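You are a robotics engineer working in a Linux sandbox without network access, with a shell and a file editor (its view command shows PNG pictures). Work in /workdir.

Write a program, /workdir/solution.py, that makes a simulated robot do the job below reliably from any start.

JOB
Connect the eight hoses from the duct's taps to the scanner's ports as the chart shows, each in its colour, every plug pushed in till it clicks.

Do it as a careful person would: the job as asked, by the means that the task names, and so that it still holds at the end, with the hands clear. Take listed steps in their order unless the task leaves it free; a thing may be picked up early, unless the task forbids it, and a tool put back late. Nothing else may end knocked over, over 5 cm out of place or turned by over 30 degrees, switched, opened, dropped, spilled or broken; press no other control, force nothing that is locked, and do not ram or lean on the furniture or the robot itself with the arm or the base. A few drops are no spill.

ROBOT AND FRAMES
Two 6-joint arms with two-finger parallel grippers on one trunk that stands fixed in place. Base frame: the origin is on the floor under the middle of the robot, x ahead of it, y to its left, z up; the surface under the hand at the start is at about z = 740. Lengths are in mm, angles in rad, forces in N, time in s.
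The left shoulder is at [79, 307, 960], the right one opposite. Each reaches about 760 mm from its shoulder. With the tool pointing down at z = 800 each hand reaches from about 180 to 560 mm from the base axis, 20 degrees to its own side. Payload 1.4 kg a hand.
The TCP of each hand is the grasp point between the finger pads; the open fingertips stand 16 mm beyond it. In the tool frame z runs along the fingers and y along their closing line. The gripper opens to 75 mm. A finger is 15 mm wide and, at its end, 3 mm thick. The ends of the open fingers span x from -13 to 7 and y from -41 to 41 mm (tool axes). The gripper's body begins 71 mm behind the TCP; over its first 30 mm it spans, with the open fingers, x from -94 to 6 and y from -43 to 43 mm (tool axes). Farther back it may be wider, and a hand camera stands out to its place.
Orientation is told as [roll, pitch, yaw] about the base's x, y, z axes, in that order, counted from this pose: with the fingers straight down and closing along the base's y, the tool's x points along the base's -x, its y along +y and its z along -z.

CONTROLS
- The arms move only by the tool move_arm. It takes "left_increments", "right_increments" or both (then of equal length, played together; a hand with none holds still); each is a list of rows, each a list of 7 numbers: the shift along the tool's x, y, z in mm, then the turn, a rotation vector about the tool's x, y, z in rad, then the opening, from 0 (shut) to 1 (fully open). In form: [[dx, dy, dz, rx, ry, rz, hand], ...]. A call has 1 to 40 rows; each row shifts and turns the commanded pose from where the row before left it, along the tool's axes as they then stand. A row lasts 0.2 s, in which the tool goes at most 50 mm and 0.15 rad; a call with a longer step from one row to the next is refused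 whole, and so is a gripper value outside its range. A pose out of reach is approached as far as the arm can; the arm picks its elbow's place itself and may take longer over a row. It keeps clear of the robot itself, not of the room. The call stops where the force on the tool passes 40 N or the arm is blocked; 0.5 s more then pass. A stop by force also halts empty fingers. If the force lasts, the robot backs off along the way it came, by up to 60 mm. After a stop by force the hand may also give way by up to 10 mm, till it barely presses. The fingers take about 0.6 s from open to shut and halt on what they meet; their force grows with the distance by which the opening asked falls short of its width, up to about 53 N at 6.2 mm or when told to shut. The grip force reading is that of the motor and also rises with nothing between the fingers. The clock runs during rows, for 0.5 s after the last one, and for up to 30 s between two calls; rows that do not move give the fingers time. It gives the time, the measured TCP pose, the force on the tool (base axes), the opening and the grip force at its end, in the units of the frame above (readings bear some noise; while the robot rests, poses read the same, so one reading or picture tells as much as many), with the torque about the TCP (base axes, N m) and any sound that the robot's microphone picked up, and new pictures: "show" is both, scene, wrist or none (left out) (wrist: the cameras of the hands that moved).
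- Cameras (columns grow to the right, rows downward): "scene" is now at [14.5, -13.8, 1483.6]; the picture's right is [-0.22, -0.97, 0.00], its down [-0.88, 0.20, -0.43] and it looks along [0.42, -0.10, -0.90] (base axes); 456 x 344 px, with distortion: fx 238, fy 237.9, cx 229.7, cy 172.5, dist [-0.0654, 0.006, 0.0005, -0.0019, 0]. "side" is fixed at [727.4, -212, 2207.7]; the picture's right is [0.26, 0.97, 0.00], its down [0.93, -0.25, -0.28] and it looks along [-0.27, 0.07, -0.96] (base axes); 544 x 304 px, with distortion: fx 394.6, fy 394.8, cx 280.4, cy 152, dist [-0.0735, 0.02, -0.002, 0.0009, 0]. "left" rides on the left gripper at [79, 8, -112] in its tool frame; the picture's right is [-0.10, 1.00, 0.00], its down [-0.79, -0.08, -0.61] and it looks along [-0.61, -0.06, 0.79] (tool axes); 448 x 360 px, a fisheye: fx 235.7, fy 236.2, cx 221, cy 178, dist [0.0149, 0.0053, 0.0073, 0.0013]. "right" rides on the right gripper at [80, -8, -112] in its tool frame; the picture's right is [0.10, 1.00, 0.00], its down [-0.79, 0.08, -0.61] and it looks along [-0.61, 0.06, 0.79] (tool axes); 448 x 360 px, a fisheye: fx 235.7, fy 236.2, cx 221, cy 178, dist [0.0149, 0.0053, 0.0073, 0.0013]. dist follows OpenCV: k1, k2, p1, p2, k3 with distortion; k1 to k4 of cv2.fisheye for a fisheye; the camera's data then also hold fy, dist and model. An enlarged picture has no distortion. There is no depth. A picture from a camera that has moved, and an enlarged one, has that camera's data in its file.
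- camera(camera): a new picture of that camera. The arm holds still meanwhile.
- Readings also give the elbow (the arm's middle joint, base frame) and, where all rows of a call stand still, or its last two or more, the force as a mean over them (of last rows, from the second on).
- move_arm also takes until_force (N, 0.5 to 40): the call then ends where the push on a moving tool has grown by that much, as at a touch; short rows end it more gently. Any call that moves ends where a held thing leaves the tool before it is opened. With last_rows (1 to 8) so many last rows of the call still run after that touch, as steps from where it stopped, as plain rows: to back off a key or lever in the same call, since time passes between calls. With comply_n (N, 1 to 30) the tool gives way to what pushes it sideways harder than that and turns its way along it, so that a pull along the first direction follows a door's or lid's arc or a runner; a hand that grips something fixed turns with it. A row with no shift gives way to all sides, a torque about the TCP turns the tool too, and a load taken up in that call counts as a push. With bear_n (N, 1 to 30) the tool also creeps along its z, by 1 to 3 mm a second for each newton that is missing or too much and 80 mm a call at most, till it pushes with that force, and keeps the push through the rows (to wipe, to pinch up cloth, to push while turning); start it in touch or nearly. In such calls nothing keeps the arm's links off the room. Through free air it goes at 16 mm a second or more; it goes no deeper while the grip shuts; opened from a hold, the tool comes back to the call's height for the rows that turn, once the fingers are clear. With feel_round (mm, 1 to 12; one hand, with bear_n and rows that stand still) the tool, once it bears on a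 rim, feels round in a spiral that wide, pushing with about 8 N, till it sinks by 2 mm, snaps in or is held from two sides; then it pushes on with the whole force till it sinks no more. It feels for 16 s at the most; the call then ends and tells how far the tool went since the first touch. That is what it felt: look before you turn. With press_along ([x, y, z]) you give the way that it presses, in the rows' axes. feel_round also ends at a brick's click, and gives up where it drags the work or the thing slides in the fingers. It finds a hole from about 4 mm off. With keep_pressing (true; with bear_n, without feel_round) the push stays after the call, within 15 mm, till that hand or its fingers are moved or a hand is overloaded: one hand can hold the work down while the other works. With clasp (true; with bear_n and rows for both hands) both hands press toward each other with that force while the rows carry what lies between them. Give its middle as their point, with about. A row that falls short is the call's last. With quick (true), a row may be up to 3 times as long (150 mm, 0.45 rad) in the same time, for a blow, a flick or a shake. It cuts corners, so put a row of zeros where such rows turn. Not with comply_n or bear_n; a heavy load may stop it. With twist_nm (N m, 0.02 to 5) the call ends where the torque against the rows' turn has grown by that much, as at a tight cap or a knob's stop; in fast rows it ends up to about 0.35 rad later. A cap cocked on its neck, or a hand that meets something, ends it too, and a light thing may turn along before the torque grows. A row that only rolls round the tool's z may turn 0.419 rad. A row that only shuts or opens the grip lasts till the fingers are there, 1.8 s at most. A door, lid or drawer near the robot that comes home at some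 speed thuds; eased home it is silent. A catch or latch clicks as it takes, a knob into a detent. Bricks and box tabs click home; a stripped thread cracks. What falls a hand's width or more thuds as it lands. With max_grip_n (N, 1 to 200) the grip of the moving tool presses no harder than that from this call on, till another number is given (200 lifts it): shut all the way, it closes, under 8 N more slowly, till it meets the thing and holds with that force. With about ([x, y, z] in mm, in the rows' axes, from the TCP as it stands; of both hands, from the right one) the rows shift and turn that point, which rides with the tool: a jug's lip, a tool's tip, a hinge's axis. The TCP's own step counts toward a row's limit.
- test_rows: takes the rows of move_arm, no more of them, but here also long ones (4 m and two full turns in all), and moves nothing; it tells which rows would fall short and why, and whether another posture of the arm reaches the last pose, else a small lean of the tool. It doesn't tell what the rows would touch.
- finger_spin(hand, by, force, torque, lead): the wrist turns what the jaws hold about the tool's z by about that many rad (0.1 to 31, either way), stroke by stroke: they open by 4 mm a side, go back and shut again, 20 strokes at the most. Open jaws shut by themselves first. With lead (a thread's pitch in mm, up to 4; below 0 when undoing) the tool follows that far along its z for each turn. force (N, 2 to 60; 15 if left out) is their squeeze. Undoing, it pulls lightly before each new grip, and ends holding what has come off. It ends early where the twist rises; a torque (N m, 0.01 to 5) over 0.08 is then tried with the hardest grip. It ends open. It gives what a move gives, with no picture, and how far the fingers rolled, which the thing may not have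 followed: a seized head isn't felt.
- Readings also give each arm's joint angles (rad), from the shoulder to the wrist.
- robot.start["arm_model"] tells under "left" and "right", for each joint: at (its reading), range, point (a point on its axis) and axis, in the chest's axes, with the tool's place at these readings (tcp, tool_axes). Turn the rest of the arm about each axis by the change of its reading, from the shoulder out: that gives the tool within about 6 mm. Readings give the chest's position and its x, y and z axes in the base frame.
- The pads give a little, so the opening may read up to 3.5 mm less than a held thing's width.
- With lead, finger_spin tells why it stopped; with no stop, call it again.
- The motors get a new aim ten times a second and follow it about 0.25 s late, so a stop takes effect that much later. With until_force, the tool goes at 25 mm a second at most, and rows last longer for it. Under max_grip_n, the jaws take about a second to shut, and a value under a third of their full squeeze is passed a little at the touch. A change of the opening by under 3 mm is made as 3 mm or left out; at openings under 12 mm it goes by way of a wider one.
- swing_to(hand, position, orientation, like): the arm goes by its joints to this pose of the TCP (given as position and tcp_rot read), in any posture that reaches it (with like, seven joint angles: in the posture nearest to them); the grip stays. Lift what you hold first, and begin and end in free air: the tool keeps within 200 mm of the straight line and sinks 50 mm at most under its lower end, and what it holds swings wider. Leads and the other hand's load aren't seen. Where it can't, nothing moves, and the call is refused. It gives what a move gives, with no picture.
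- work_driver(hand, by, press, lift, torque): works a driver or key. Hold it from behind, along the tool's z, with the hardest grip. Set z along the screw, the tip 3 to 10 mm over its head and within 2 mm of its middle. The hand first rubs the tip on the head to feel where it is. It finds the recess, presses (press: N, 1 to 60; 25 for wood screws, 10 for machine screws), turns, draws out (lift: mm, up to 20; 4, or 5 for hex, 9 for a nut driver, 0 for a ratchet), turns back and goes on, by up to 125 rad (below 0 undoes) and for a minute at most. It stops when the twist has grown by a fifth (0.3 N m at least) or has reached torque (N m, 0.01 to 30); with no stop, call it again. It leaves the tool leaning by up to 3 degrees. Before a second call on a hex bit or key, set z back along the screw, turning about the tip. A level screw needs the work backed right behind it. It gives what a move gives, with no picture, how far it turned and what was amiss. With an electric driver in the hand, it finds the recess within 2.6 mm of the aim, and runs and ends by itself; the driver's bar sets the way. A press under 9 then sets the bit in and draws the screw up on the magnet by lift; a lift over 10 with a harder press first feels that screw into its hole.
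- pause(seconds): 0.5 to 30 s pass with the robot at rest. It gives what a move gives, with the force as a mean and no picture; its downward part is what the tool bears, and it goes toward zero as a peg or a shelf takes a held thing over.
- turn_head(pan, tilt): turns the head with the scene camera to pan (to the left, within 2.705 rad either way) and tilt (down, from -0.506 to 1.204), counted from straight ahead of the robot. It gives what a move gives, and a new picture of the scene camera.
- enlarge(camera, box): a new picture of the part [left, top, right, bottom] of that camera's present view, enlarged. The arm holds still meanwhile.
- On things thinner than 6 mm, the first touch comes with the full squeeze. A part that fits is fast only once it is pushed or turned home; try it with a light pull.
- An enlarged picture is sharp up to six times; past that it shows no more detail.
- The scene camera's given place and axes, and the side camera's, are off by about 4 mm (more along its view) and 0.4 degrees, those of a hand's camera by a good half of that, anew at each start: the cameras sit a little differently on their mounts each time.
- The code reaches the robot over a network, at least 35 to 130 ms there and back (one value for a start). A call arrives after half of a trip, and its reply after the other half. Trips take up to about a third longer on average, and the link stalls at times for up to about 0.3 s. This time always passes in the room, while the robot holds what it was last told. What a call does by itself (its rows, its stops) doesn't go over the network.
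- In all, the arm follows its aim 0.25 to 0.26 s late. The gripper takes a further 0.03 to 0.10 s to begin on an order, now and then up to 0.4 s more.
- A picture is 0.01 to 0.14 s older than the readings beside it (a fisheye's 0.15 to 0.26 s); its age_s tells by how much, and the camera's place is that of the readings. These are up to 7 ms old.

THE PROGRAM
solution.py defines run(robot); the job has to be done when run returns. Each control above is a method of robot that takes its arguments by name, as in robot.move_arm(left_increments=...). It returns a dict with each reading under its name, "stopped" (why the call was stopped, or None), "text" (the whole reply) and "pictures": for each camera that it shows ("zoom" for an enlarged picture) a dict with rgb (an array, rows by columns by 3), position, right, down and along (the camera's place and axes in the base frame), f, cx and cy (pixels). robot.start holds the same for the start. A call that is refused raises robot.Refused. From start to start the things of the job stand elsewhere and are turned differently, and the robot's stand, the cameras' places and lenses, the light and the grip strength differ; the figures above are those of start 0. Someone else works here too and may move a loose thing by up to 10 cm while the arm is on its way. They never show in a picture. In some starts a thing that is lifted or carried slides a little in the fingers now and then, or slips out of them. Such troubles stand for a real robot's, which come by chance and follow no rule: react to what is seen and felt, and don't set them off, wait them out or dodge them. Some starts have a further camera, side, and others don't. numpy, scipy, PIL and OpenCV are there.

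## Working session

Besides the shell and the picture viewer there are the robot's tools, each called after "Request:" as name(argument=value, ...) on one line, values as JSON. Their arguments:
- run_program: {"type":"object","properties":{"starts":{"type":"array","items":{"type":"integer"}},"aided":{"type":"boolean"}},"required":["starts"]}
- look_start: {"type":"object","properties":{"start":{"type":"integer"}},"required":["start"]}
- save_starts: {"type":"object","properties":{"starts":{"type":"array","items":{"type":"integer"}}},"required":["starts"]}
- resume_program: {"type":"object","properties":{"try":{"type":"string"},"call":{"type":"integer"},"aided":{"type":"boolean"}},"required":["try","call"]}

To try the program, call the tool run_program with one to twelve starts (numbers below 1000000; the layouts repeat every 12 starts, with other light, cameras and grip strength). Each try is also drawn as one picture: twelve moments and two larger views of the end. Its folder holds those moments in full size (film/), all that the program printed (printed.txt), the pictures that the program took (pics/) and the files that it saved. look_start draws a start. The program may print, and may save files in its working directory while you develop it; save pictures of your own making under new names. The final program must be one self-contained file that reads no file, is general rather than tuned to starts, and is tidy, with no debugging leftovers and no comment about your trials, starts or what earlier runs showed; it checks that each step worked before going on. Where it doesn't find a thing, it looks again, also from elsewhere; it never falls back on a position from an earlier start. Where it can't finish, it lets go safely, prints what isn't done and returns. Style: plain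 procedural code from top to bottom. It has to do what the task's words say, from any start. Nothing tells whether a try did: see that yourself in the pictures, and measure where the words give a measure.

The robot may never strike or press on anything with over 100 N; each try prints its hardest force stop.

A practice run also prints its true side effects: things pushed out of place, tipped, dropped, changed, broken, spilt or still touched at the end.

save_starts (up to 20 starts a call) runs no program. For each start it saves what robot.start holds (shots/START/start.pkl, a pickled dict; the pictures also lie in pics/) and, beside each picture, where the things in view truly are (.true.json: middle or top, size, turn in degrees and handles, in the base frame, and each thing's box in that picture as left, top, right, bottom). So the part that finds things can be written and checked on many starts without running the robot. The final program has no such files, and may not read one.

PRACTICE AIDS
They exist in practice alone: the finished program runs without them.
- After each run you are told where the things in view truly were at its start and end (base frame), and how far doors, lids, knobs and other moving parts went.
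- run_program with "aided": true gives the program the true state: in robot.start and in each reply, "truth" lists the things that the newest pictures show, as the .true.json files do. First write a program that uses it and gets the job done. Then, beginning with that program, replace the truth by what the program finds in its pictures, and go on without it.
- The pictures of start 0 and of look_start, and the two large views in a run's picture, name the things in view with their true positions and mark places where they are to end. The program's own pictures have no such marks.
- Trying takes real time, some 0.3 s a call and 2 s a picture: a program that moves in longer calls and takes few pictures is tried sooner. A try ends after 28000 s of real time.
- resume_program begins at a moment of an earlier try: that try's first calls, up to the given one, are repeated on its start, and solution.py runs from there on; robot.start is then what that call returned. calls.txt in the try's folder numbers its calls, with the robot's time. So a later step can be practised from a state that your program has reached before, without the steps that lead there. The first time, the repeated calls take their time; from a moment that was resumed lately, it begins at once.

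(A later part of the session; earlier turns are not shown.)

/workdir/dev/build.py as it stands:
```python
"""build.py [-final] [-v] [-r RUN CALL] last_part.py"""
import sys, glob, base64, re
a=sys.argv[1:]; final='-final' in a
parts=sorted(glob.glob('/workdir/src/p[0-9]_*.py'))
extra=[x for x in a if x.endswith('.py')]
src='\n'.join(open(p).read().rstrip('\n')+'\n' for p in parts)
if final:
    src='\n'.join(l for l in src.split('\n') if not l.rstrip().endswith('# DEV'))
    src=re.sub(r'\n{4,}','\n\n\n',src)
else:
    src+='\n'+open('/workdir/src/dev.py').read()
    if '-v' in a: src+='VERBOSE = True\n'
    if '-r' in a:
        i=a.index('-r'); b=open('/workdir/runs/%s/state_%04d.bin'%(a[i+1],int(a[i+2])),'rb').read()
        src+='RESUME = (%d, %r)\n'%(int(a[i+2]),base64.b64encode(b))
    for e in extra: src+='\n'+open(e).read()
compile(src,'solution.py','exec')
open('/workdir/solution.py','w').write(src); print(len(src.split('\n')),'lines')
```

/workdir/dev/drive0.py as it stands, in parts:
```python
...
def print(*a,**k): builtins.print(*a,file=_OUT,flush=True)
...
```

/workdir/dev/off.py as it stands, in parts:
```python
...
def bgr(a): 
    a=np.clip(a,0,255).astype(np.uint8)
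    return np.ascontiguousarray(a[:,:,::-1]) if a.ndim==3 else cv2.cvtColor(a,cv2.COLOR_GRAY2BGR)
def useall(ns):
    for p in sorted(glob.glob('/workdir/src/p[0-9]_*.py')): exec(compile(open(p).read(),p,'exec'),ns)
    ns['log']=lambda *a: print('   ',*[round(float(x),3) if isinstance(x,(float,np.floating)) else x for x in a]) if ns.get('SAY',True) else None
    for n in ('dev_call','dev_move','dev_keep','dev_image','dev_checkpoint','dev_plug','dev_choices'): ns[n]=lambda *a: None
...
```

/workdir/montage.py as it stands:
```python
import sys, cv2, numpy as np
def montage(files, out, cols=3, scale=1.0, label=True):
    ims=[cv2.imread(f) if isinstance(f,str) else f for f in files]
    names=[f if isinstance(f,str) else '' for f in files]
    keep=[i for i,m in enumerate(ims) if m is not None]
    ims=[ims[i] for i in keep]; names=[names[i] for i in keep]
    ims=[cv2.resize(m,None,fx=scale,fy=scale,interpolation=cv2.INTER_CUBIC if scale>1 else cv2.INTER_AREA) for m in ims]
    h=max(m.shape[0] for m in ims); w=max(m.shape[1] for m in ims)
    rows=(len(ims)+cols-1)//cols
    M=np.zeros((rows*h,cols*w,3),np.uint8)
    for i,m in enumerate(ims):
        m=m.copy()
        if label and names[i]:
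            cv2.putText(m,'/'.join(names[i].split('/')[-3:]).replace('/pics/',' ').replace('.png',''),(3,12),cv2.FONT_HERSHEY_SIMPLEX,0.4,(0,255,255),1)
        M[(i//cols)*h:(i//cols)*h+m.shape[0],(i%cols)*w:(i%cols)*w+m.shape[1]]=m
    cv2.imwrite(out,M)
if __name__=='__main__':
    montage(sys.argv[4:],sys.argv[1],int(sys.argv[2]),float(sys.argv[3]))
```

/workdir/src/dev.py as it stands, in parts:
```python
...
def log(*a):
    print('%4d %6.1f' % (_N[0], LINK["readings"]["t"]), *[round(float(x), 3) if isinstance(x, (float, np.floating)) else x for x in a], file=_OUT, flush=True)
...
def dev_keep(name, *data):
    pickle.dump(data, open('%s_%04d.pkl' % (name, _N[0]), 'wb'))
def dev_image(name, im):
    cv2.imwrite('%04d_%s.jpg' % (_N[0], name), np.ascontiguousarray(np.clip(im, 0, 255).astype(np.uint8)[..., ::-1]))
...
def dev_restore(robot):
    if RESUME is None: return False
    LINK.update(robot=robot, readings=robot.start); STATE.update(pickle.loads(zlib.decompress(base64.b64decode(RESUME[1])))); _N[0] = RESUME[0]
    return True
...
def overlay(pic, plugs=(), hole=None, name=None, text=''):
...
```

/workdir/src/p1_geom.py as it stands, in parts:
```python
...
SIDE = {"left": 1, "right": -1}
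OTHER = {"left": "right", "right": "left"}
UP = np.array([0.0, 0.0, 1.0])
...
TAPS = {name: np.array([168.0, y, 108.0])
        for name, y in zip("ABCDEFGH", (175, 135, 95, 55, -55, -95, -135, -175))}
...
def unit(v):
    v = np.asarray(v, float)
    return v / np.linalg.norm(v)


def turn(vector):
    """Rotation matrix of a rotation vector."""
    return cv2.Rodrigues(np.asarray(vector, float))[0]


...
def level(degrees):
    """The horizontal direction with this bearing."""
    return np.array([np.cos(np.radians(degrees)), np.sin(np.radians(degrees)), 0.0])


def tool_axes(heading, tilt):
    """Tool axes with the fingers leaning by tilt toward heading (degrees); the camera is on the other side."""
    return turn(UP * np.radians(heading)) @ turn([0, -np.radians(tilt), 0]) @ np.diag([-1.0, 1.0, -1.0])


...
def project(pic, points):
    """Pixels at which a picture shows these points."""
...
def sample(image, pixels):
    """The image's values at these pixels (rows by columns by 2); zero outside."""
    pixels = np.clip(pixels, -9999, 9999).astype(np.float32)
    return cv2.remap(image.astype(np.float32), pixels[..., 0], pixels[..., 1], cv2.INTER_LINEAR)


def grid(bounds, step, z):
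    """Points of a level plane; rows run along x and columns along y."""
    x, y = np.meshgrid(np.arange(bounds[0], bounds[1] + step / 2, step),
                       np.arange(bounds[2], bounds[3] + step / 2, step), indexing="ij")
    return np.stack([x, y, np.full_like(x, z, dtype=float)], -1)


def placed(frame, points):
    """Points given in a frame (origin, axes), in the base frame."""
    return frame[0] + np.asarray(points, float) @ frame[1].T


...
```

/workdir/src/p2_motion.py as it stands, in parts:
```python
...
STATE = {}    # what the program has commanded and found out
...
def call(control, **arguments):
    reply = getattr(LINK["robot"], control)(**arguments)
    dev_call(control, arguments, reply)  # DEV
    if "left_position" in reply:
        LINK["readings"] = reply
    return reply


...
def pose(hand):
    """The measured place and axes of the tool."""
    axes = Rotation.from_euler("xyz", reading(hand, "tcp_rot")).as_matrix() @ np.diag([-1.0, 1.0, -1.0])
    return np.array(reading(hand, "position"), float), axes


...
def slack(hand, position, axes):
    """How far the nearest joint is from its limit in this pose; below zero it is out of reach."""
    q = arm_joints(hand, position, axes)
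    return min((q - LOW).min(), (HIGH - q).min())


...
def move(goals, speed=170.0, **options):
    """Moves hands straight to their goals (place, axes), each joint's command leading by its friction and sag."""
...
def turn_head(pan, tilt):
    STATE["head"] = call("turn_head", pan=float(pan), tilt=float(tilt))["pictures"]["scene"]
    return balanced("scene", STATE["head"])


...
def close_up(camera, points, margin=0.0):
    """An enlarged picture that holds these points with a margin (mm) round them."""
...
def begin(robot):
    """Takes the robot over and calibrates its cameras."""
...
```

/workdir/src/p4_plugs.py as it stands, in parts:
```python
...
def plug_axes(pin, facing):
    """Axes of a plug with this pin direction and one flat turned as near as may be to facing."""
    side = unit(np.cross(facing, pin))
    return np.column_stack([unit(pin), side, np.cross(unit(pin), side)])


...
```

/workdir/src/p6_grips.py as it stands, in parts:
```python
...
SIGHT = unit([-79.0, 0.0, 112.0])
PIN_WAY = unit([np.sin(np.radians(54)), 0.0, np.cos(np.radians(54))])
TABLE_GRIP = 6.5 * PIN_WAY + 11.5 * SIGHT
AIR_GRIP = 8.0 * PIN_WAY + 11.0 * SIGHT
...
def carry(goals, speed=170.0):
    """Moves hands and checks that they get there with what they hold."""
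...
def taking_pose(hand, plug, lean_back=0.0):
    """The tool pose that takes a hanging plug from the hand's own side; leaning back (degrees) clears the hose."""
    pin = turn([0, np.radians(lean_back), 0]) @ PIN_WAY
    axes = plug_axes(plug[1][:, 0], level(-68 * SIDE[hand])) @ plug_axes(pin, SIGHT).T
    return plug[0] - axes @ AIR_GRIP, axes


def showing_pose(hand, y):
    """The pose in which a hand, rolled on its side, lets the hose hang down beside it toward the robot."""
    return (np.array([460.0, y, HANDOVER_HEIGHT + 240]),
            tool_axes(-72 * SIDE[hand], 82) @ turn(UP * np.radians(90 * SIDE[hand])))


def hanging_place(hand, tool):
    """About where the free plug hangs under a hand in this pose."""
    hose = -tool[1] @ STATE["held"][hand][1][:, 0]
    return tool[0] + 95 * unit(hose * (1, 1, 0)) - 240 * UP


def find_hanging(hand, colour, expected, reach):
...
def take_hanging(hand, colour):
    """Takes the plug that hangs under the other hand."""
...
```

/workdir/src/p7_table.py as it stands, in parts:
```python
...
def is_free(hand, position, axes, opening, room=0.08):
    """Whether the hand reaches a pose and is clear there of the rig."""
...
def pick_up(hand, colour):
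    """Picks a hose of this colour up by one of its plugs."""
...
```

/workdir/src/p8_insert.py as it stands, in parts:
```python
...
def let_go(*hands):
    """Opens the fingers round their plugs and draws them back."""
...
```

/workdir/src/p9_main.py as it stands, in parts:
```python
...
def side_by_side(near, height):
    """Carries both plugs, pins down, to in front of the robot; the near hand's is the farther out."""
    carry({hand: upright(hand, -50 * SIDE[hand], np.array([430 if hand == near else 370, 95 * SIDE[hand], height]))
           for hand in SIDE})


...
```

View /workdir/tmp/m.png

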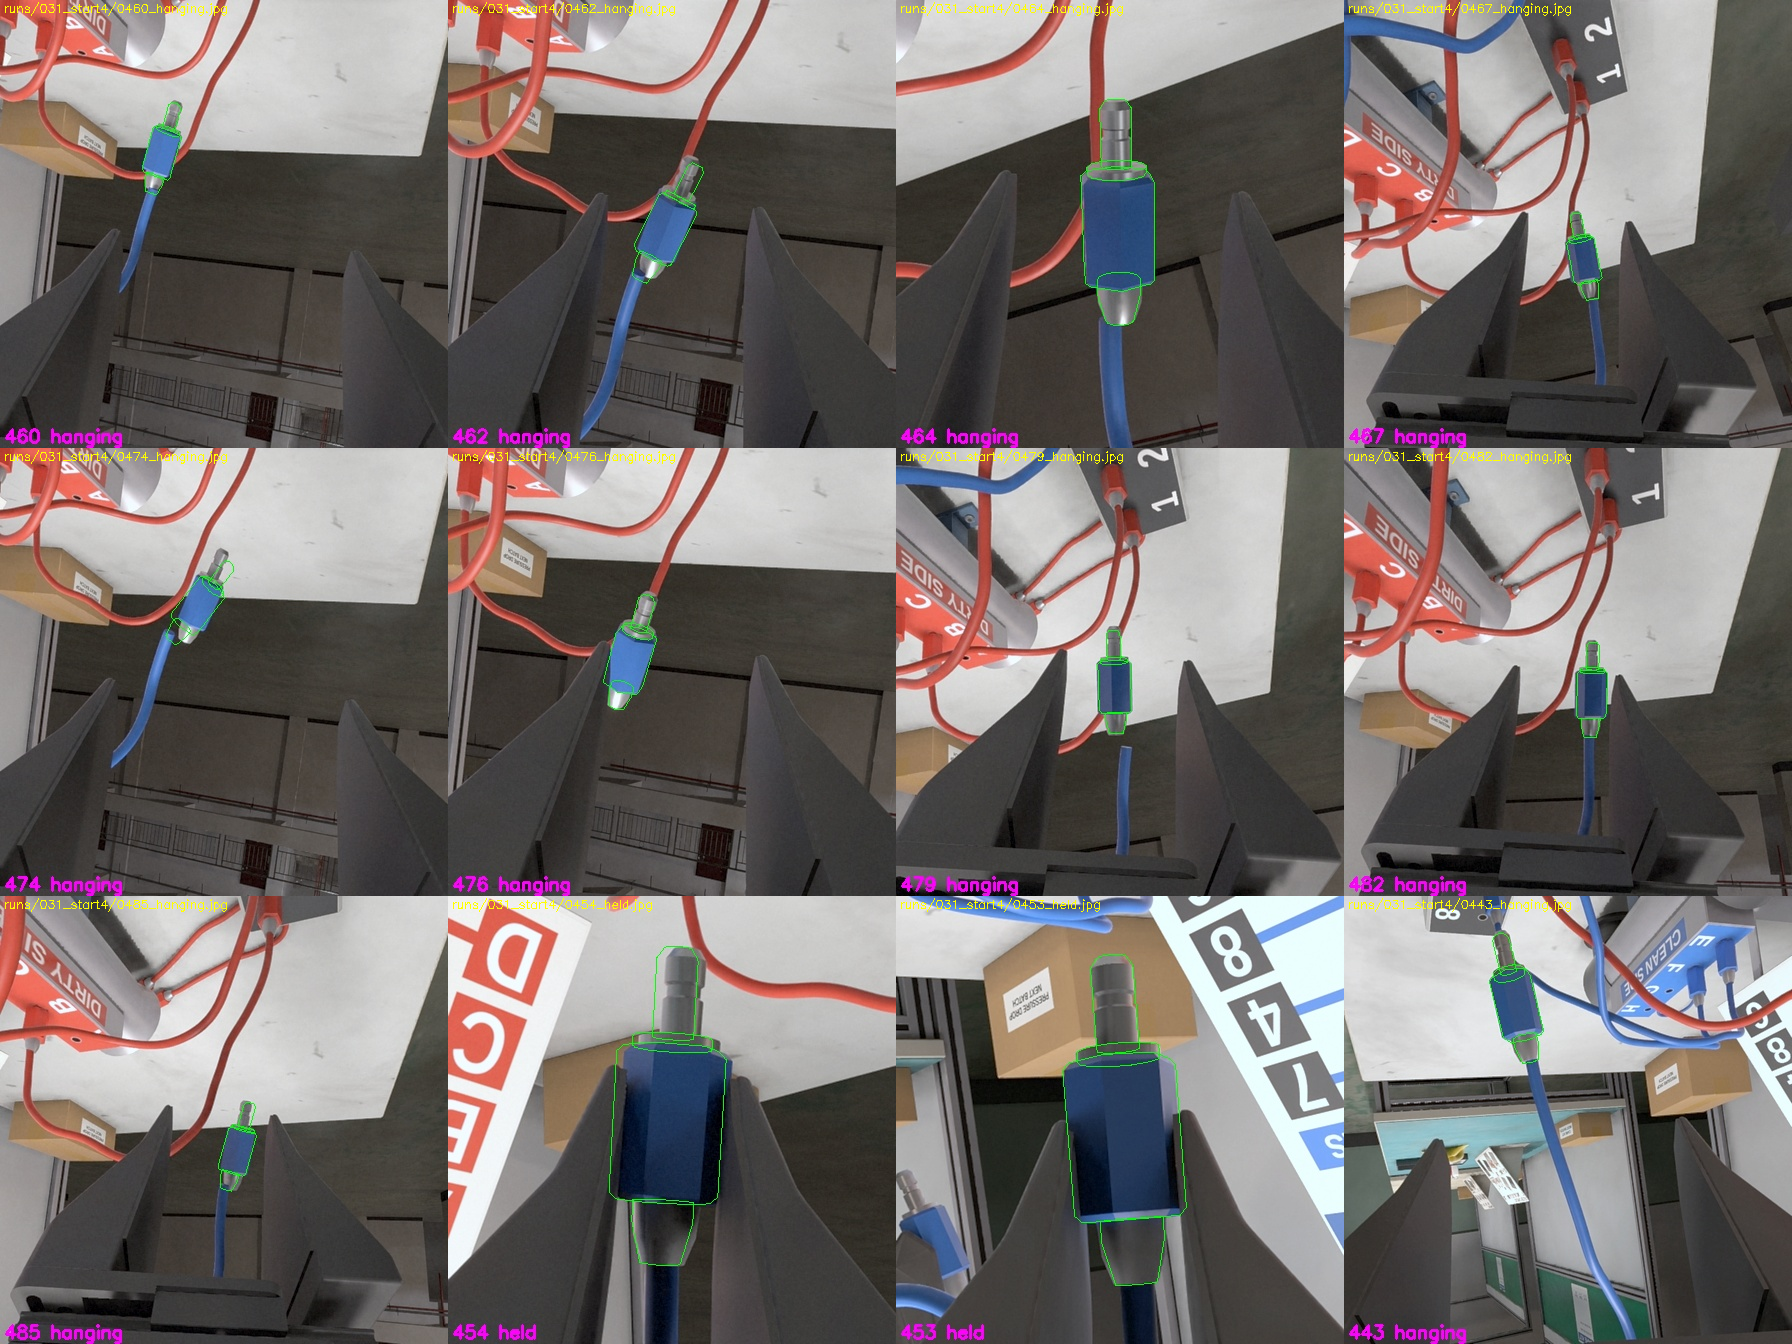

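```bash
cd /workdir; cat > dev/hang.py <<'E'
import sys,re
for d in sys.argv[1:]:
    cur=None;prev=''
    for l in open(d+'/out.txt'):
        t=l[12:]
        m=re.search(r'pin (\S+) y (\S+) dep (\S+) th (\S+) side (\S+)',t)
        if t.startswith('hanging'): 
            prev='(%s %s %s)'%tuple('%.0f'%float(m.group(k)) for k in (3,4,5))
            if cur is not None: cur+=prev
        elif t.startswith('  hangs at'):
            if cur: print(cur)
            cur=d[-7:]+' '+l[:4]+' '+t[11:].strip()+prev
        elif cur and (t.startswith('held') or t.startswith('TROUBLE')):
            print(cur,'=>',t[:6], m and 'th %s dep %s'%(m.group(4),m.group(3))); cur=None
E
python3 dev/hang.py runs/031_start*
```

```text
_start0   33 [-30. -61. -15.](64 65 2)(66 58 2)(44 63 0)(16 55 -1)(9 58 1) => held r th 57.4 dep 9.4
_start0  108 [ 10. -36.  12.](102 48 -12)(76 44 -11)(38 59 1)(22 54 0)(10 59 1)(12 59 -1) => held r th 60.7 dep 12.5
_start0  129 [ 22.  93. -47.](53 94 -6)(93 68 6)(22 69 -0)(19 58 -5)(20 55 -2)(11 58 -2) => held l th 50.0 dep 16.2
_start3   33 [-18. -62. -41.](68 68 2)(63 59 4)(42 64 -1)(14 55 0)(9 57 -0) => held r th 59.4 dep 8.7
_start3  100 [ 14. -40.  -7.](101 38 -9)(80 45 -9)(40 61 1)(22 55 0)(11 59 -1) => held r th 59.9 dep 10.6
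_start3  171 [ 15. -43.  -8.](100 62 -8)(75 54 -9)(48 50 1)(19 56 3)(14 59 -4)(14 58 -0) => held r th 59.1 dep 13.6
_start3  261 [-18.  65. -45.](66 68 -2)(72 63 -5)(41 58 4)(8 57 -1) => held l th 55.2 dep 9.1
_start3  343 [-20.  64. -42.](67 69 -4)(65 69 -2)(42 54 -1)(10 55 1) => held l th 55.5 dep 9.2
_start3  410 [ 22.  14. -12.](127 48 8)(65 48 11)(30 56 0)(23 55 0)(13 58 1) => held l th 61.1 dep 11.3
_start4   37 [-12. -62. -54.](71 67 5)(68 60 6)(39 65 -0)(11 56 0) => held r th 55.6 dep 8.6
_start4  108 [ 14. -46. -23.](96 36 -8)(76 54 -7)(45 51 1)(20 56 0)(19 58 -1)(18 59 -1)(13 60 -1) => held r th 62.5 dep 10.9
_start4  188 [ 23. -37. -23.](106 45 -9)(73 55 -8)(45 51 1)(19 57 0)(17 57 -1)(14 59 -1) => held r th 59.9 dep 13.9
_start4  295 [10. 14. -6.](125 60 6)(61 50 8)(30 54 -0)(26 58 2)(18 58 -3)(14 58 3)(8 60 0)(11 59 0) => held l th 60.2 dep 11.3
_start4  372 [-35.  66. -30.](58 55 -10)(73 61 -14)(40 60 8)(13 56 0) => held l th 53.7 dep 12.0
_start4  443 [-47.  81. -34.](39 60 -9)(64 59 -8)(39 62 0)(13 55 0) => held l th 55.7 dep 12.4
_start4  460 [ 25. -40. -33.](102 61 12)(60 61 22)(29 74 -6)(52 44 -15) => TROUBL None
_start4  474 [ -1. -52. -27.](81 50 31)(73 80 12)(58 51 -6)(37 53 -2)(50 56 11)(23 62 -21) => TROUBL None
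_start9   33 [ 24. -22.  -6.](121 42 -18)(70 55 -17)(43 50 1)(21 56 -0)(16 57 -1)(12 59 -1) => held r th 60.0 dep 9.4
_start9  102 [ 28. -25.  -7.](120 62 -18)(69 55 -18)(47 50 1)(17 50 -0)(7 62 -1) => held r th 63.4 dep 4.9
_start9  121 [ 45. -27. -15.](122 36 -13)(70 43 -15)(37 58 -1)(23 55 1)(18 58 -2)(13 59 -2) => held r th 60.6 dep 13.8
_start9  210 [17. -2. 77.](135 44 -17)(75 37 -16)(42 64 0)(18 58 -1)(13 58 -0) => held r th 57.3 dep 14.6
_start9  229 [10. 79. 18.](62 61 3)(75 65 2)(35 63 -1)(17 56 -0)(17 57 -1)(13 59 0) => held l th 56.4 dep 17.6
_start9  250 [32. 56.  7.](91 66 -10)(44 53 -10)(36 62 0)(15 54 1)(10 57 -0) => held l th 57.9 dep 9.1
_start9  372 [-32.  58. -41.](68 67 -6)(70 64 -6)(41 57 4)(11 55 -0) => held l th 54.6 dep 10.3
_start9  385 [ 16. -47. -23.](92 68 -6)(74 60 15)(34 70 -5)(52 48 -8) => TROUBL None
```

```bash
cd /workdir; cat > dev/o12.py <<'E'
exec(open('/workdir/dev/off.py').read()); useall(globals())
for hand in ('left',):
  for dz in (240,200):
    for yaw in (-20,0,20):
      out=[]
      for roll in range(-75,76,15):
        p,A=showing_pose(hand,20)
        p=p+UP*(dz-240)
        A=turn(UP*np.radians(yaw))@A@turn(PIN_WAY*np.radians(roll))
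        out.append('%d:%.2f(%.1f)'%(roll,slack(hand,p,A),A[2,2]))
      print(dz,yaw,' '.join(out))
for hd in (30,40,50,68,80,90):
  out=[]
  for tilt in (-20,-10,0,10,20):
    for side in (-20,0,20):
      pin=turn(level(hd+90)*np.radians(tilt))@turn(level(hd)*np.radians(side))@-UP
      axes = plug_axes(pin, level(hd)) @ plug_axes(PIN_WAY, SIGHT).T
      out.append('%.2f'%slack('right',np.array([370,0,970.])-axes@AIR_GRIP,axes))
  print(hd,out)
E
python3 dev/o12.py
```

```text
240 -20 -75:-0.10(0.7) -60:-0.03(0.6) -45:0.10(0.5) -30:0.37(0.3) -15:0.25(0.1) 0:0.01(-0.1) 15:-0.51(-0.3) 30:-0.75(-0.5) 45:-0.90(-0.7) 60:-1.01(-0.8) 75:-1.09(-0.8)
240 0 -75:0.01(0.7) -60:0.18(0.6) -45:0.41(0.5) -30:0.75(0.3) -15:0.71(0.1) 0:0.33(-0.1) 15:-0.02(-0.3) 30:-0.28(-0.5) 45:-0.47(-0.7) 60:-0.60(-0.8) 75:-0.70(-0.8)
240 20 -75:-0.02(0.7) -60:0.22(0.6) -45:0.52(0.5) -30:0.86(0.3) -15:0.65(0.1) 0:0.43(-0.1) 15:0.22(-0.3) 30:0.03(-0.5) 45:-0.11(-0.7) 60:-0.22(-0.8) 75:-0.30(-0.8)
200 -20 -75:-0.25(0.7) -60:-0.19(0.6) -45:-0.06(0.5) -30:0.21(0.3) -15:0.25(0.1) 0:0.01(-0.1) 15:-0.51(-0.3) 30:-0.75(-0.5) 45:-0.90(-0.7) 60:-1.01(-0.8) 75:-1.09(-0.8)
200 0 -75:-0.16(0.7) -60:0.01(0.6) -45:0.25(0.5) -30:0.59(0.3) -15:0.71(0.1) 0:0.33(-0.1) 15:-0.02(-0.3) 30:-0.28(-0.5) 45:-0.47(-0.7) 60:-0.60(-0.8) 75:-0.70(-0.8)
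200 20 -75:-0.18(0.7) -60:0.06(0.6) -45:0.35(0.5) -30:0.70(0.3) -15:0.65(0.1) 0:0.43(-0.1) 15:0.22(-0.3) 30:0.03(-0.5) 45:-0.11(-0.7) 60:-0.22(-0.8) 75:-0.30(-0.8)
30 ['0.63', '0.57', '0.52', '0.81', '0.75', '0.68', '0.95', '0.95', '0.85', '0.97', '1.10', '1.05', '0.73', '0.82', '1.00']
40 ['0.56', '0.54', '0.53', '0.74', '0.72', '0.70', '0.94', '0.92', '0.89', '1.10', '1.12', '1.09', '0.86', '0.84', '0.94']
50 ['0.53', '0.54', '0.57', '0.69', '0.72', '0.75', '0.88', '0.93', '0.95', '1.08', '1.12', '1.08', '0.95', '0.84', '0.84']
68 ['0.55', '0.63', '0.73', '0.69', '0.81', '0.76', '0.85', '1.00', '0.80', '1.02', '1.03', '0.86', '1.04', '0.77', '0.58']
80 ['0.62', '0.65', '0.50', '0.75', '0.76', '0.57', '0.89', '0.89', '0.66', '1.03', '0.91', '0.63', '1.04', '0.68', '0.34']
90 ['0.60', '0.46', '0.35', '0.77', '0.60', '0.46', '0.95', '0.76', '0.58', '1.07', '0.77', '0.37', '1.01', '0.57', '0.12']
```

```bash
cd /workdir; cat > dev/e23.py <<'E'
def shapes(hand, colour):
    holder = OTHER[hand]
    turn_head(0, 0.9)
    for roll in (0, -25, -50):
        p, A = showing_pose(holder, 20 * SIDE[holder])
        expected = hanging_place(holder, (p, A))
        A = A @ turn(PIN_WAY * np.radians(roll * SIDE[holder]))
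        STATE["opening"][hand] = 1.0
        position, axes = taking_pose(hand, (expected, plug_axes(-UP, level(0))))
        carry({holder: (p, A), hand: (position - 120 * axes @ SIGHT, axes)})
        call("pause", seconds=2.5)
        log('roll', roll)
        plug = find_hanging(hand, colour, expected, 120)
        if plug is not None: log('  hangs at', (plug[0] - expected).round(), plug[1][:, 0])
        dev_image('wide', overlay(close_up(hand, expected + UP * 100, 160)))
        dev_image('head', overlay(close_up('scene', [expected, p], 120)))
def run(robot):
    dev_restore(robot)
    tap, port, colour = [r for r in STATE['chart'] if r not in STATE['done']][0]
    near = "left" if TAPS[tap][1] > 0 else "right"
    pick_up(near, colour)
    shapes(OTHER[near], colour)
    take_hanging(OTHER[near], colour)
    side_by_side(near, 1100); let_go(near)
    shapes(near, colour)
E
python3 dev/build.py -r 031_start4 86 dev/e23.py
```

```text
1457 lines
```

Request:
resume_program(try="031_start4", call=86, aided=true)

```text
start 4: the program ran to its end; ended at 208 s after 67 calls; force stops 0; side effects: red test hose a is still touched; red test hose is still touched; picture: runs/033_start4/film.png
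truly, at the start (base frame, mm): red test hose middle [457.0, 271.0, 745.0]; red hose plug middle [406.0, 182.0, 747.0], turned 162.0 degrees; red hose plug middle [446.0, 168.0, 747.0], turned 163.0 degrees; red test hose middle [298.0, 310.0, 744.0]; red hose plug middle [279.0, 209.0, 747.0], turned -179.0 degrees; red hose plug middle [321.0, 210.0, 747.0], turned -179.0 degrees; red test hose middle [499.0, 329.0, 744.0]; red hose plug middle [488.0, 227.0, 747.0], turned -174.0 degrees; red hose plug middle [532.0, 232.0, 747.0], turned -173.0 degrees; red test hose middle [646.0, 301.0, 744.0]; red hose plug middle [637.0, 199.0, 747.0], turned -173.0 degrees; red hose plug middle [679.0, 204.0, 747.0], turned -173.0 degrees; blue test hose middle [276.0, -393.0, 744.0]; blue hose plug middle [312.0, -297.0, 747.0], turned -32.0 degrees; blue hose plug middle [348.0, -319.0, 747.0], turned -32.0 degrees; blue test hose middle [389.0, -457.0, 744.0]
truly, at the end (base frame, mm): red test hose middle [405.0, 28.0, 1165.0]; red hose plug middle [461.0, -12.0, 1248.0], turned 102.0 degrees; red hose plug middle [370.0, 33.0, 1015.0], turned -114.0 degrees; red test hose middle [469.0, 41.0, 891.0]; red hose plug middle [387.0, 55.0, 791.0], turned 44.0 degrees; red hose plug middle [555.0, 5.0, 856.0], turned 43.0 degrees; red test hose middle [489.0, 189.0, 744.0]; red hose plug middle [452.0, 72.0, 747.0], turned 176.0 degrees; red test hose middle [646.0, 301.0, 744.0]; red hose plug middle [679.0, 204.0, 747.0], turned -173.0 degrees; blue test hose middle [276.0, -393.0, 744.0]; blue hose plug middle [312.0, -297.0, 747.0], turned -32.0 degrees; blue hose plug middle [348.0, -319.0, 747.0], turned -32.0 degrees; blue test hose middle [389.0, -457.0, 744.0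]; blue hose plug middle [399.0, -355.0, 747.0], turned -17.0 degrees; blue hose plug middle [440.0, -367.0, 747.0], turned -17.0 degrees
```

```bash
cd /workdir; R=runs/033_start4; cat $R/out.txt | cut -c1-170; python3 montage.py tmp/m.png 6 0.72 $R/*_head.jpg $R/*_wide.jpg
```

```text
  91  113.4 choices (451 177: 0.6) (411 191: 0.7) (535 241: 2.2) (484 269: 2.7) (641 209: 5.5) (492 236: 6.4) (476 339: 8.9)
  94  122.3 near [([449.0, 169.0, 749.0], np.float64(3.2)), ([486.0, 231.0, 748.0], np.float64(7.2))]
  96  125.0 lying l [449. 172. 751.] pin 4.3 y 1.5 dep 28.2 th 58.4 side 0.1 roll 0 mis 0.00 q 0.89 w 32.0
  98  126.8 lying l [450. 175. 752.] pin 2.4 y -0.4 dep 12.9 th 57.7 side -0.1 roll 0 mis 0.00 q 0.91 w 32.0
 100  128.5 lying l [450. 175. 751.] pin 3.3 y -0.4 dep 13.3 th 58.0 side -0.1 roll 0 mis 0.00 q 0.91 w 32.0
 102  130.2 lying l [450. 176. 751.] pin 4.7 y 0.2 dep 13.1 th 57.7 side 0.0 roll 0 mis 0.00 q 0.92 w 32.0
 105  134.0 held l [450. 177. 855.] pin 5.2 y 0.2 dep 12.8 th 57.8 side 0.0 roll 0 mis 0.05 q 0.89 w 15.0
 107  140.5   !! move_arm ['heard: thud']
 110  153.3 roll 0
 111  153.3 hanging r [370. -54. 949.] pin 57.0 y -39.7 dep 44.1 th 74.4 side 0.1 roll 14 mis 0.07 q 0.00 w 74.5
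 111  153.3   hangs at [  2. -97. -51.] [-0.14 -0.33 -0.93]
 115  158.7 roll -25
 116  158.7 hanging r [358. -47. 963.] pin 47.4 y -23.1 dep 44.0 th 50.7 side 4.9 roll 21 mis 0.05 q 0.00 w 74.5
 116  158.7   hangs at [-10. -90. -37.] [-0.05  0.09 -0.99]
 120  164.4 roll -50
 121  164.4 hanging r [359. -43. 969.] pin 41.3 y -23.5 dep 47.1 th 63.0 side 9.5 roll -14 mis 0.04 q 0.00 w 74.5
 121  164.4   hangs at [ -9. -86. -31.] [-0.21 -0.08 -0.97]
 126  170.0 hanging r [376. -23. 940.] pin 87.9 y -32.1 dep 75.1 th 88.1 side 21.7 roll 3 mis 0.16 q 0.00 w 74.5
 126  170.0   hangs at [  8. -66. -60.]
 128  172.8 hanging r [378. -25. 944.] pin 7.8 y -1.1 dep 68.8 th 62.2 side 4.3 roll 22 mis 0.04 q 0.00 w 39.4
 130  175.0 hanging r [376. -22. 944.] pin 7.8 y 1.5 dep 37.6 th 61.5 side -0.7 roll 23 mis 0.03 q 0.84 w 39.4
 132  177.5 hanging r [376. -22. 943.] pin 8.8 y -0.2 dep 10.7 th 56.0 side 0.2 roll 20 mis 0.05 q 0.87 w 39.4
 134  179.5 held r [376. -23. 944.] pin 8.3 y -0.3 dep 10.6 th 56.1 side 0.4 roll 24 mis 0.07 q 0.92 w 13.3
 140  196.6 roll 0
 141  196.6 hanging l [381.  -8. 989.] pin 25.0 y 24.9 dep 100.4 th 49.9 side 11.0 roll 23 mis 0.16 q 0.00 w 75.1
 141  196.6   hangs at [ 12.  38. -11.] [ 0.21 -0.   -0.98]
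 145  202.2 roll -25
 146  202.2 hanging l [ 386.   -2. 1010.] pin -1.3 y 32.1 dep 98.5 th 52.2 side 6.9 roll 27 mis 0.15 q 0.00 w 75.1
 146  202.2   hangs at [18. 43. 10.] [ 0.12  0.02 -0.99]
 150  207.7 roll -50
 151  207.7 hanging l [ 380.    3. 1030.] pin -20.3 y 28.4 dep 90.0 th 51.4 side -10.6 roll 9 mis 0.11 q 0.00 w 75.1
 151  207.7   hangs at [11. 49. 30.] [-0.15 -0.11 -0.98]
```

View /workdir/tmp/m.png

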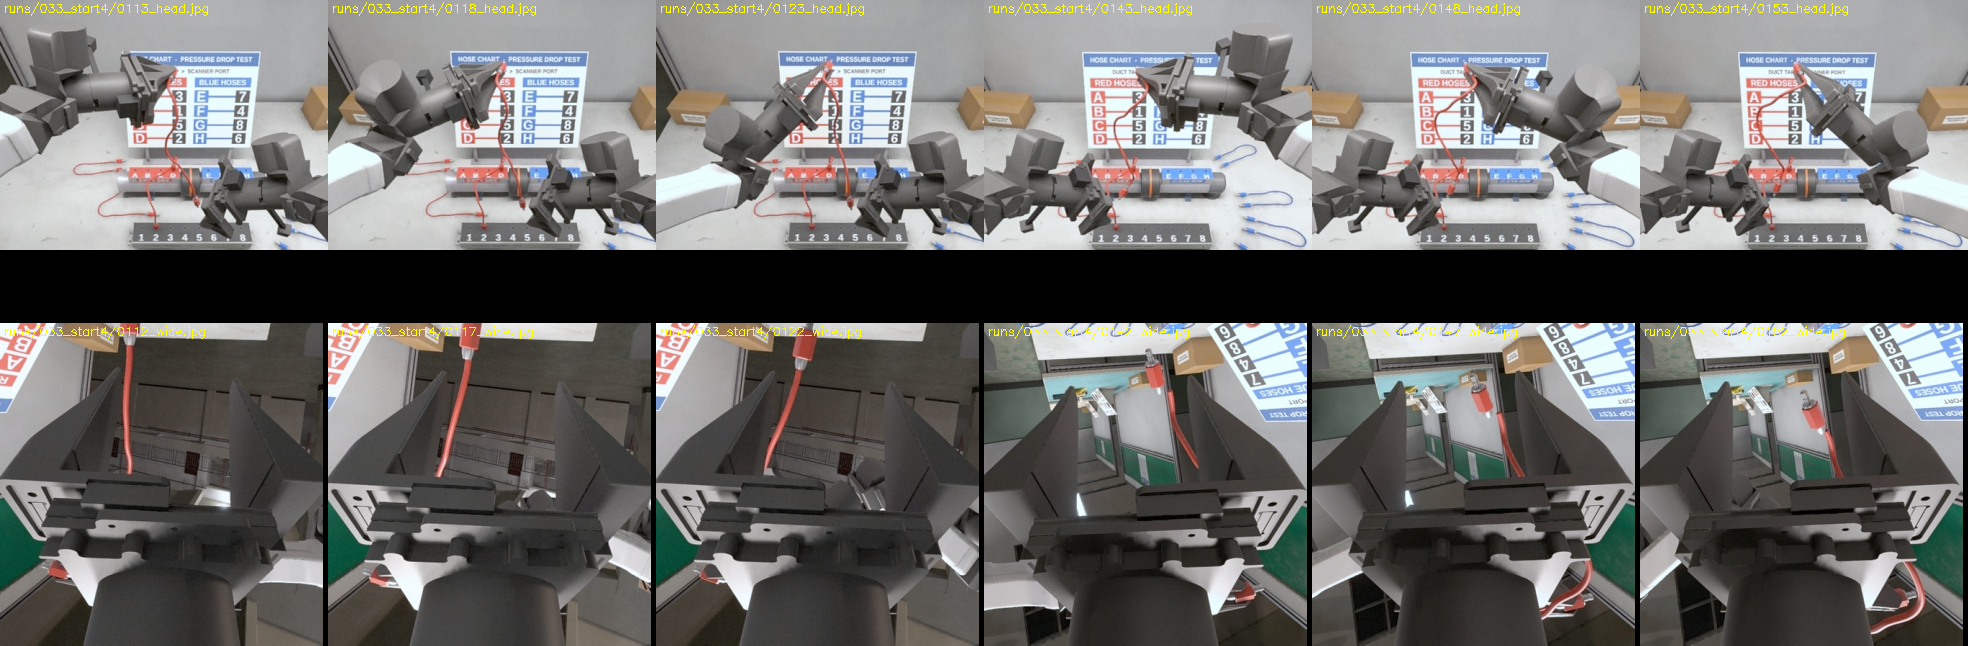

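```bash
cd /workdir; cat > dev/o13.py <<'E'
exec(open('/workdir/dev/off.py').read()); useall(globals())
STATE.update(frame={'scanner':(np.array([387.,-900,740]),np.eye(3))},done=[])
hand='left'
for y in (240,340,460,560):
  print('y',y)
  for x in (200,240,280,330,380,430,480,530,580,630):
    s=''
    for b in range(0,360,10):
        c='.'
        for lean,ch in ((16,'d'),(2,'c'),(-12,'b'),(-25,'a'),(-31,'+'),(-36,'#')):
            axes=tool_axes(b+180,lean); p=np.array([x,y,747.])-axes@TABLE_GRIP
            if is_free(hand,p,axes,32) and is_free(hand,p-70*axes@SIGHT,axes,32,0.03): c=ch
        s+=c
    print('%4d'%x,s)
print('     '+''.join('%-9d'%b for b in range(0,360,90)))
E
python3 dev/o13.py; python3 - <<'E'
import json,glob
for s in range(12):
    t=json.load(open(f'/workdir/shots/{s}/pics/000_scene.true.json'))
    t=t if isinstance(t,list) else t.get('things',t)
    print(s,[(x['name'][:14],[round(v) for v in (x.get('centre') or x.get('top'))]) for x in t if 'hose' not in x['name']])
E
```

```text
y 240
 200 ................#####...............
 240 ........c###################........
 280 ......c+#####################+......
 330 ....a##########################.....
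 380 ....#########++aaaaa++#########.....
 430 .....#######+aabbbbbaaa+#######.....
 480 .....#####+abbbbbbbbbbba+#####......
 530 .....####+bbcccccccccccbba####......
 580 .....###bcddddddddddddddddc+##......
 630 ......#......................#......
y 340
 200 ................#####...............
 240 ........c###################c.......
 280 .......+######################c.....
 330 ......##########################a...
 380 ......#########++aaaa++##########...
 430 ......#######+aabbbbbbaa+#######....
 480 ......######aabbbbbbbbbbba######....
 530 ......#####bbbccccccccccbba#####....
 580 .......##acddddddddddddddddca##.....
 630 .......#......................#.....
y 460
 200 ............###.###########.+###....
 240 .........########################a..
 280 ........###########################.
 330 ........##########+++++++##########.
 380 ........########+aaaabaaa++#######..
 430 ........######+abbbbbbbbbaa+######..
 480 ........#####abbbcccccccbbba#####...
 530 ........###+bcccccccccccccccb####...
 580 ........##....dddddddddddd.....##...
 630 ....................................
y 560
 200 ##.........###########+++++#########
 240 #..........#########+++aa+++########
 280 #.........#########+aaaaaaa+########
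 330 ..........#######+aabbbbbbaa+#######
 380 ..........#####+abbbbbbbbbbba######.
 430 .........#####+bbbccccccccbbba#####.
 480 .........####bbccccccccccccccb+###..
 530 .........##...ddddddddddddddd..+##..
 580 .........#..........................
 630 ....................................
     0        90       180      270      
0 []
1 []
2 []
3 []
4 []
5 []
6 []
7 []
8 []
9 []
10 []
11 []
```

```bash
cd /workdir; ls runs/031_start*/*_table.jpg | tr '\n' ' '; for s in 0 3 4 9; do grep -B0 -E "lying|stopped|choices" runs/031_start$s/out.txt | awk '{ if ($3=="choices") printf "\n%s %s:", "'$s'", $1; else if ($3=="lying") {for(i=1;i<=NF;i++) if($i=="dep") printf " %s", $(i+1); for(i=1;i<=NF;i++) if($i=="th") printf "/%d", $(i+1)} }'; done; python3 montage.py tmp/m.png 4 0.9 runs/031_start4/0424_table.jpg runs/031_start9/0330_table.jpg runs/031_start3/0310_table.jpg runs/031_start3/0474_table.jpg runs/031_start3/0227_table.jpg runs/031_start4/0261_table.jpg runs/031_start9/0300_table.jpg runs/031_start0/0089_table.jpg
```

```text
runs/031_start0/0018_table.jpg runs/031_start0/0089_table.jpg runs/031_start3/0018_table.jpg runs/031_start3/0083_table.jpg runs/031_start3/0156_table.jpg runs/031_start3/0227_table.jpg runs/031_start3/0232_table.jpg runs/031_start3/0237_table.jpg runs/031_start3/0242_table.jpg runs/031_start3/0310_table.jpg runs/031_start3/0324_table.jpg runs/031_start3/0393_table.jpg runs/031_start3/0474_table.jpg runs/031_start3/0479_table.jpg runs/031_start3/0484_table.jpg runs/031_start4/0018_table.jpg runs/031_start4/0091_table.jpg runs/031_start4/0169_table.jpg runs/031_start4/0261_table.jpg runs/031_start4/0266_table.jpg runs/031_start4/0271_table.jpg runs/031_start4/0276_table.jpg runs/031_start4/0353_table.jpg runs/031_start4/0424_table.jpg runs/031_start9/0018_table.jpg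 runs/031_start9/0087_table.jpg runs/031_start9/0195_table.jpg runs/031_start9/0300_table.jpg runs/031_start9/0311_table.jpg runs/031_start9/0322_table.jpg runs/031_start9/0333_table.jpg runs/031_start9/0353_table.jpg 
0 18: 29.0/56 12.0/56
0 89: 29.1/56 18.2/57 18.5/55 16.4/57
3 18: 31.5/56 12.6/55
3 83: 29.3/55 12.2/55 12.6/55
3 156: 31.2/55 13.5/55
3 227:
3 232:
3 237:
3 242: 31.3/54 13.5/54 13.5/54 13.2/54
3 310: 29.8/55
3 324: 25.7/54 15.8/54 15.5/54 15.3/54
3 393: 31.9/55 13.4/55 13.0/55
3 474:
3 479:
3 484:
4 18: 29.6/58 13.2/57 12.8/57 13.0/57
4 91: 26.6/58 13.1/58 13.2/57
4 169: 30.4/58 13.3/58 13.4/58 13.2/58
4 261:
4 266:
4 271:
4 276: 31.5/54 14.7/54 14.6/54 14.5/54
4 353: 32.1/55 14.6/54 14.9/54 14.4/54
4 424: 34.0/56 17.9/56 16.7/55 16.7/55
9 18: 30.3/54 12.7/53
9 87: 28.8/54 12.5/54
9 195: 29.3/69 11.9/72
9 300:
9 311:
9 322:
9 333: 34.7/53 23.9/53 24.7/52 25.7/52
9 353: 44.3/51 19.3/63 19.7/62 19.4/62[ WARN:0@0.017] global loadsave.cpp:275 findDecoder imread_('runs/031_start9/0330_table.jpg'): can't open/read file: check file path/integrity
```

View /workdir/tmp/m.png

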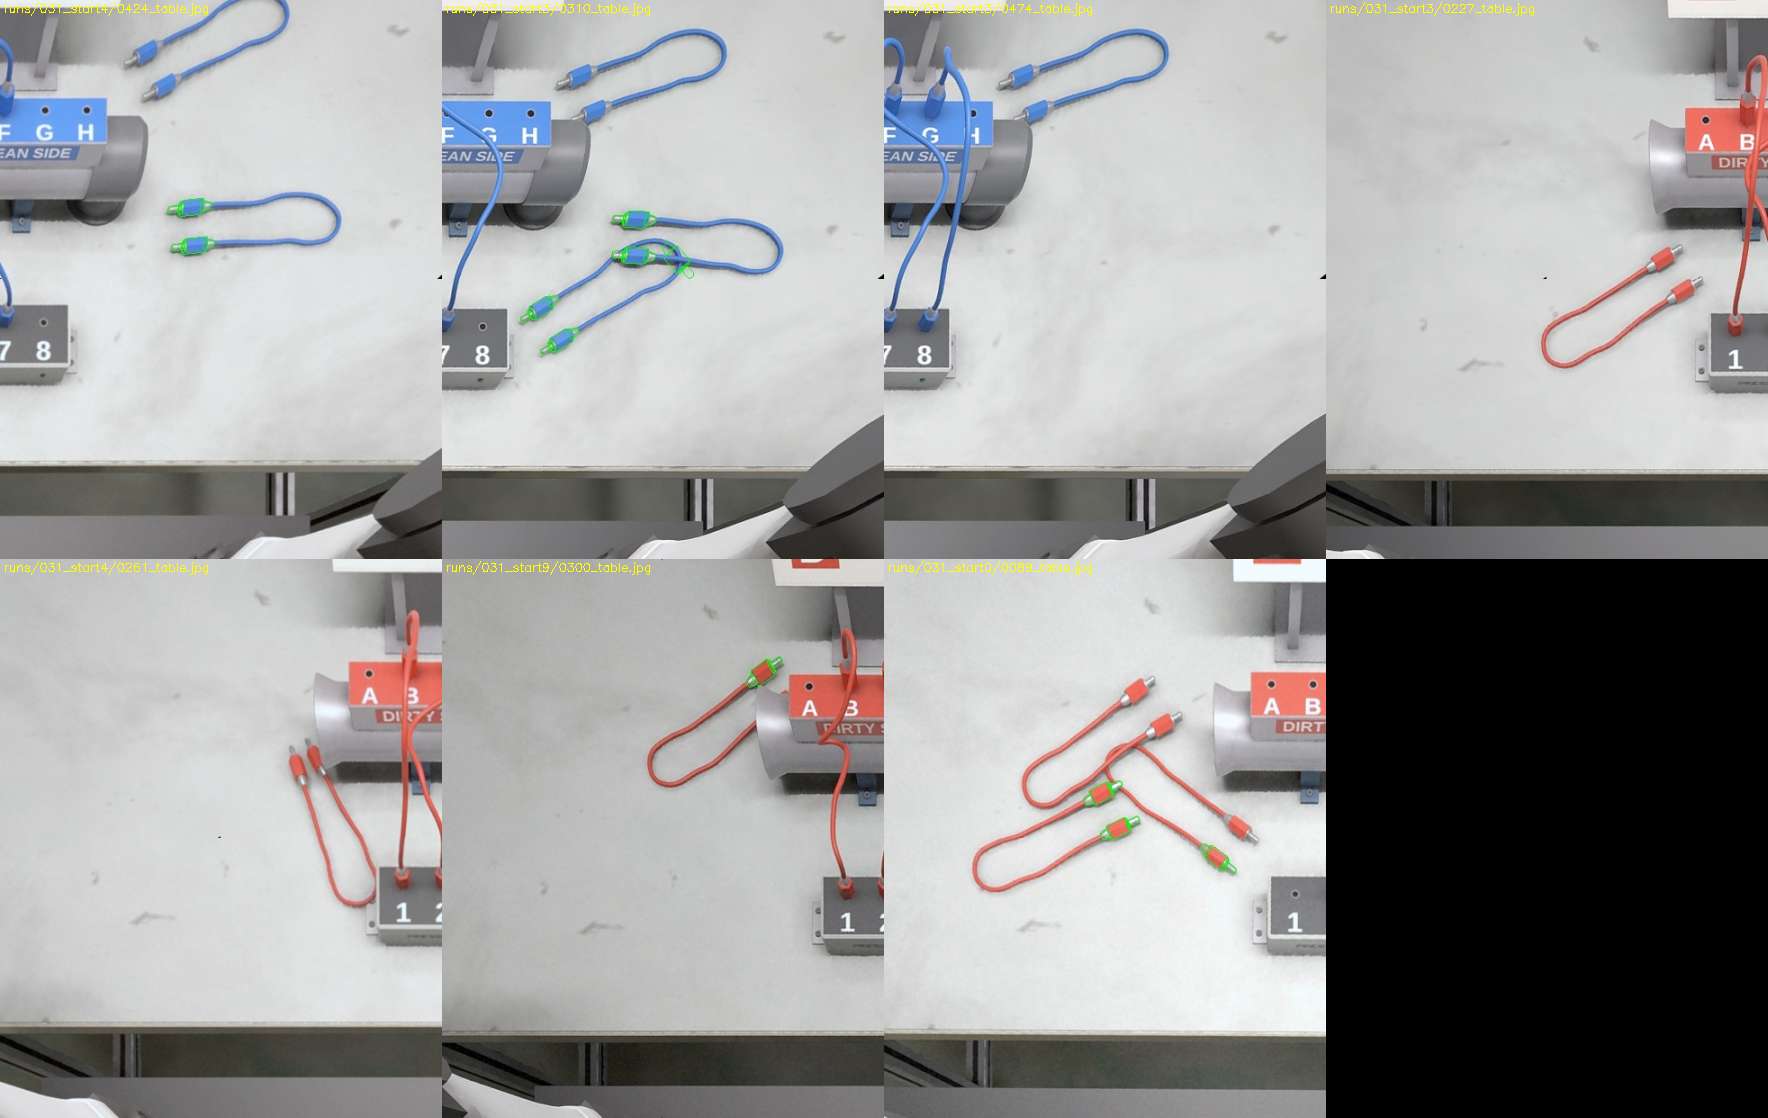

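```bash
cd /workdir; cat > dev/e24.py <<'E'
def run(robot):
    begin(robot)
    turn_head(0, 0.75)
    eye = np.array(STATE['head']['position'])
    p = np.array([380., -60, 1150])
    v = unit(p - eye)
    for name, op in (('a', 32), ('b', 32)):
        z = unit(np.cross(v, UP)) if name == 'a' else unit(np.cross(v, UP))
        y = v if name == 'a' else np.cross(z, v)
        best = max([np.column_stack([np.cross(s * y, z), s * y, z]) for s in (1, -1)], key=lambda A: slack('left', p, A))
        STATE['opening']['left'] = op / 75
        move({'left': (p, best)})
        tool = pose('left')
        pic = close_up('scene', placed(tool, [(0, 0, 20), (-100, 0, -200), (100, 0, -200), (0, 60, -100), (0, -60, -100)]), 10)
        dev_keep('side', pic, tool)
E
python3 dev/build.py dev/e24.py
```

```text
1446 lines
```

Request:
run_program(starts=[4], aided=true)

```text
start 4: the program ran to its end; ended at 13 s after 8 calls; force stops 0; side effects: none; picture: runs/034_start4/film.png
truly, at the start (base frame, mm): red test hose middle [457.0, 271.0, 745.0]; red hose plug middle [406.0, 182.0, 747.0], turned 162.0 degrees; red hose plug middle [446.0, 168.0, 747.0], turned 163.0 degrees; red test hose middle [298.0, 310.0, 744.0]; red hose plug middle [279.0, 209.0, 747.0], turned -179.0 degrees; red hose plug middle [321.0, 210.0, 747.0], turned -179.0 degrees; red test hose middle [499.0, 329.0, 744.0]; red hose plug middle [488.0, 227.0, 747.0], turned -174.0 degrees; red hose plug middle [532.0, 232.0, 747.0], turned -173.0 degrees; red test hose middle [646.0, 301.0, 744.0]; red hose plug middle [637.0, 199.0, 747.0], turned -173.0 degrees; red hose plug middle [679.0, 204.0, 747.0], turned -173.0 degrees; blue test hose middle [276.0, -393.0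, 744.0]; blue hose plug middle [312.0, -297.0, 747.0], turned -32.0 degrees; blue hose plug middle [348.0, -319.0, 747.0], turned -32.0 degrees; blue test hose middle [389.0, -457.0, 744.0]
truly, at the end (base frame, mm): red test hose middle [457.0, 271.0, 745.0]; red hose plug middle [406.0, 182.0, 747.0], turned 162.0 degrees; red hose plug middle [446.0, 168.0, 747.0], turned 163.0 degrees; red test hose middle [298.0, 310.0, 744.0]; red hose plug middle [279.0, 209.0, 747.0], turned -179.0 degrees; red hose plug middle [321.0, 210.0, 747.0], turned -179.0 degrees; red test hose middle [499.0, 329.0, 744.0]; red hose plug middle [488.0, 227.0, 747.0], turned -174.0 degrees; red hose plug middle [532.0, 232.0, 747.0], turned -173.0 degrees; red test hose middle [646.0, 301.0, 744.0]; red hose plug middle [637.0, 199.0, 747.0], turned -173.0 degrees; red hose plug middle [679.0, 204.0, 747.0], turned -173.0 degrees; blue test hose middle [276.0, -393.0, 744.0]; blue hose plug middle [312.0, -297.0, 747.0], turned -32.0 degrees; blue hose plug middle [348.0, -319.0, 747.0], turned -32.0 degrees; blue test hose middle [389.0, -457.0, 744.0]
```

```bash
cd /workdir; cat > dev/o14.py <<'E'
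exec(open('/workdir/dev/off.py').read()); useall(globals())
ims=[]
for f,k in zip(sorted(glob.glob('runs/034_start4/side_*.pkl')),(0,1)):
    pic,tool=pickle.load(open(f,'rb'))
    g=grid((-120,110,-230,30),0.3,0)
    pts=np.stack([g[...,0],0*g[...,0],g[...,1]],-1) if k==0 else np.stack([0*g[...,0],g[...,0],g[...,1]],-1)
    im=sample(pic['rgb'],project(pic,placed(tool,pts))); im=bgr(255*(np.clip(im,0,255)/255)**0.6)
    for a in range(-120,111,20):
        cv2.line(im,(0,int((a+120)/.3)),(im.shape[1],int((a+120)/.3)),(0,200,0),1); cv2.putText(im,str(a),(0,int((a+120)/.3)),0,.5,(0,0,255))
    for a in range(-220,31,20):
        cv2.line(im,(int((a+230)/.3),0),(int((a+230)/.3),im.shape[0]),(0,200,0),1); cv2.putText(im,str(a),(int((a+230)/.3),15),0,.5,(0,0,255))
    ims.append(im)
cv2.imwrite('tmp/m.png',np.hstack(ims))
E
python3 dev/o14.py
```

```text
(no output)
```

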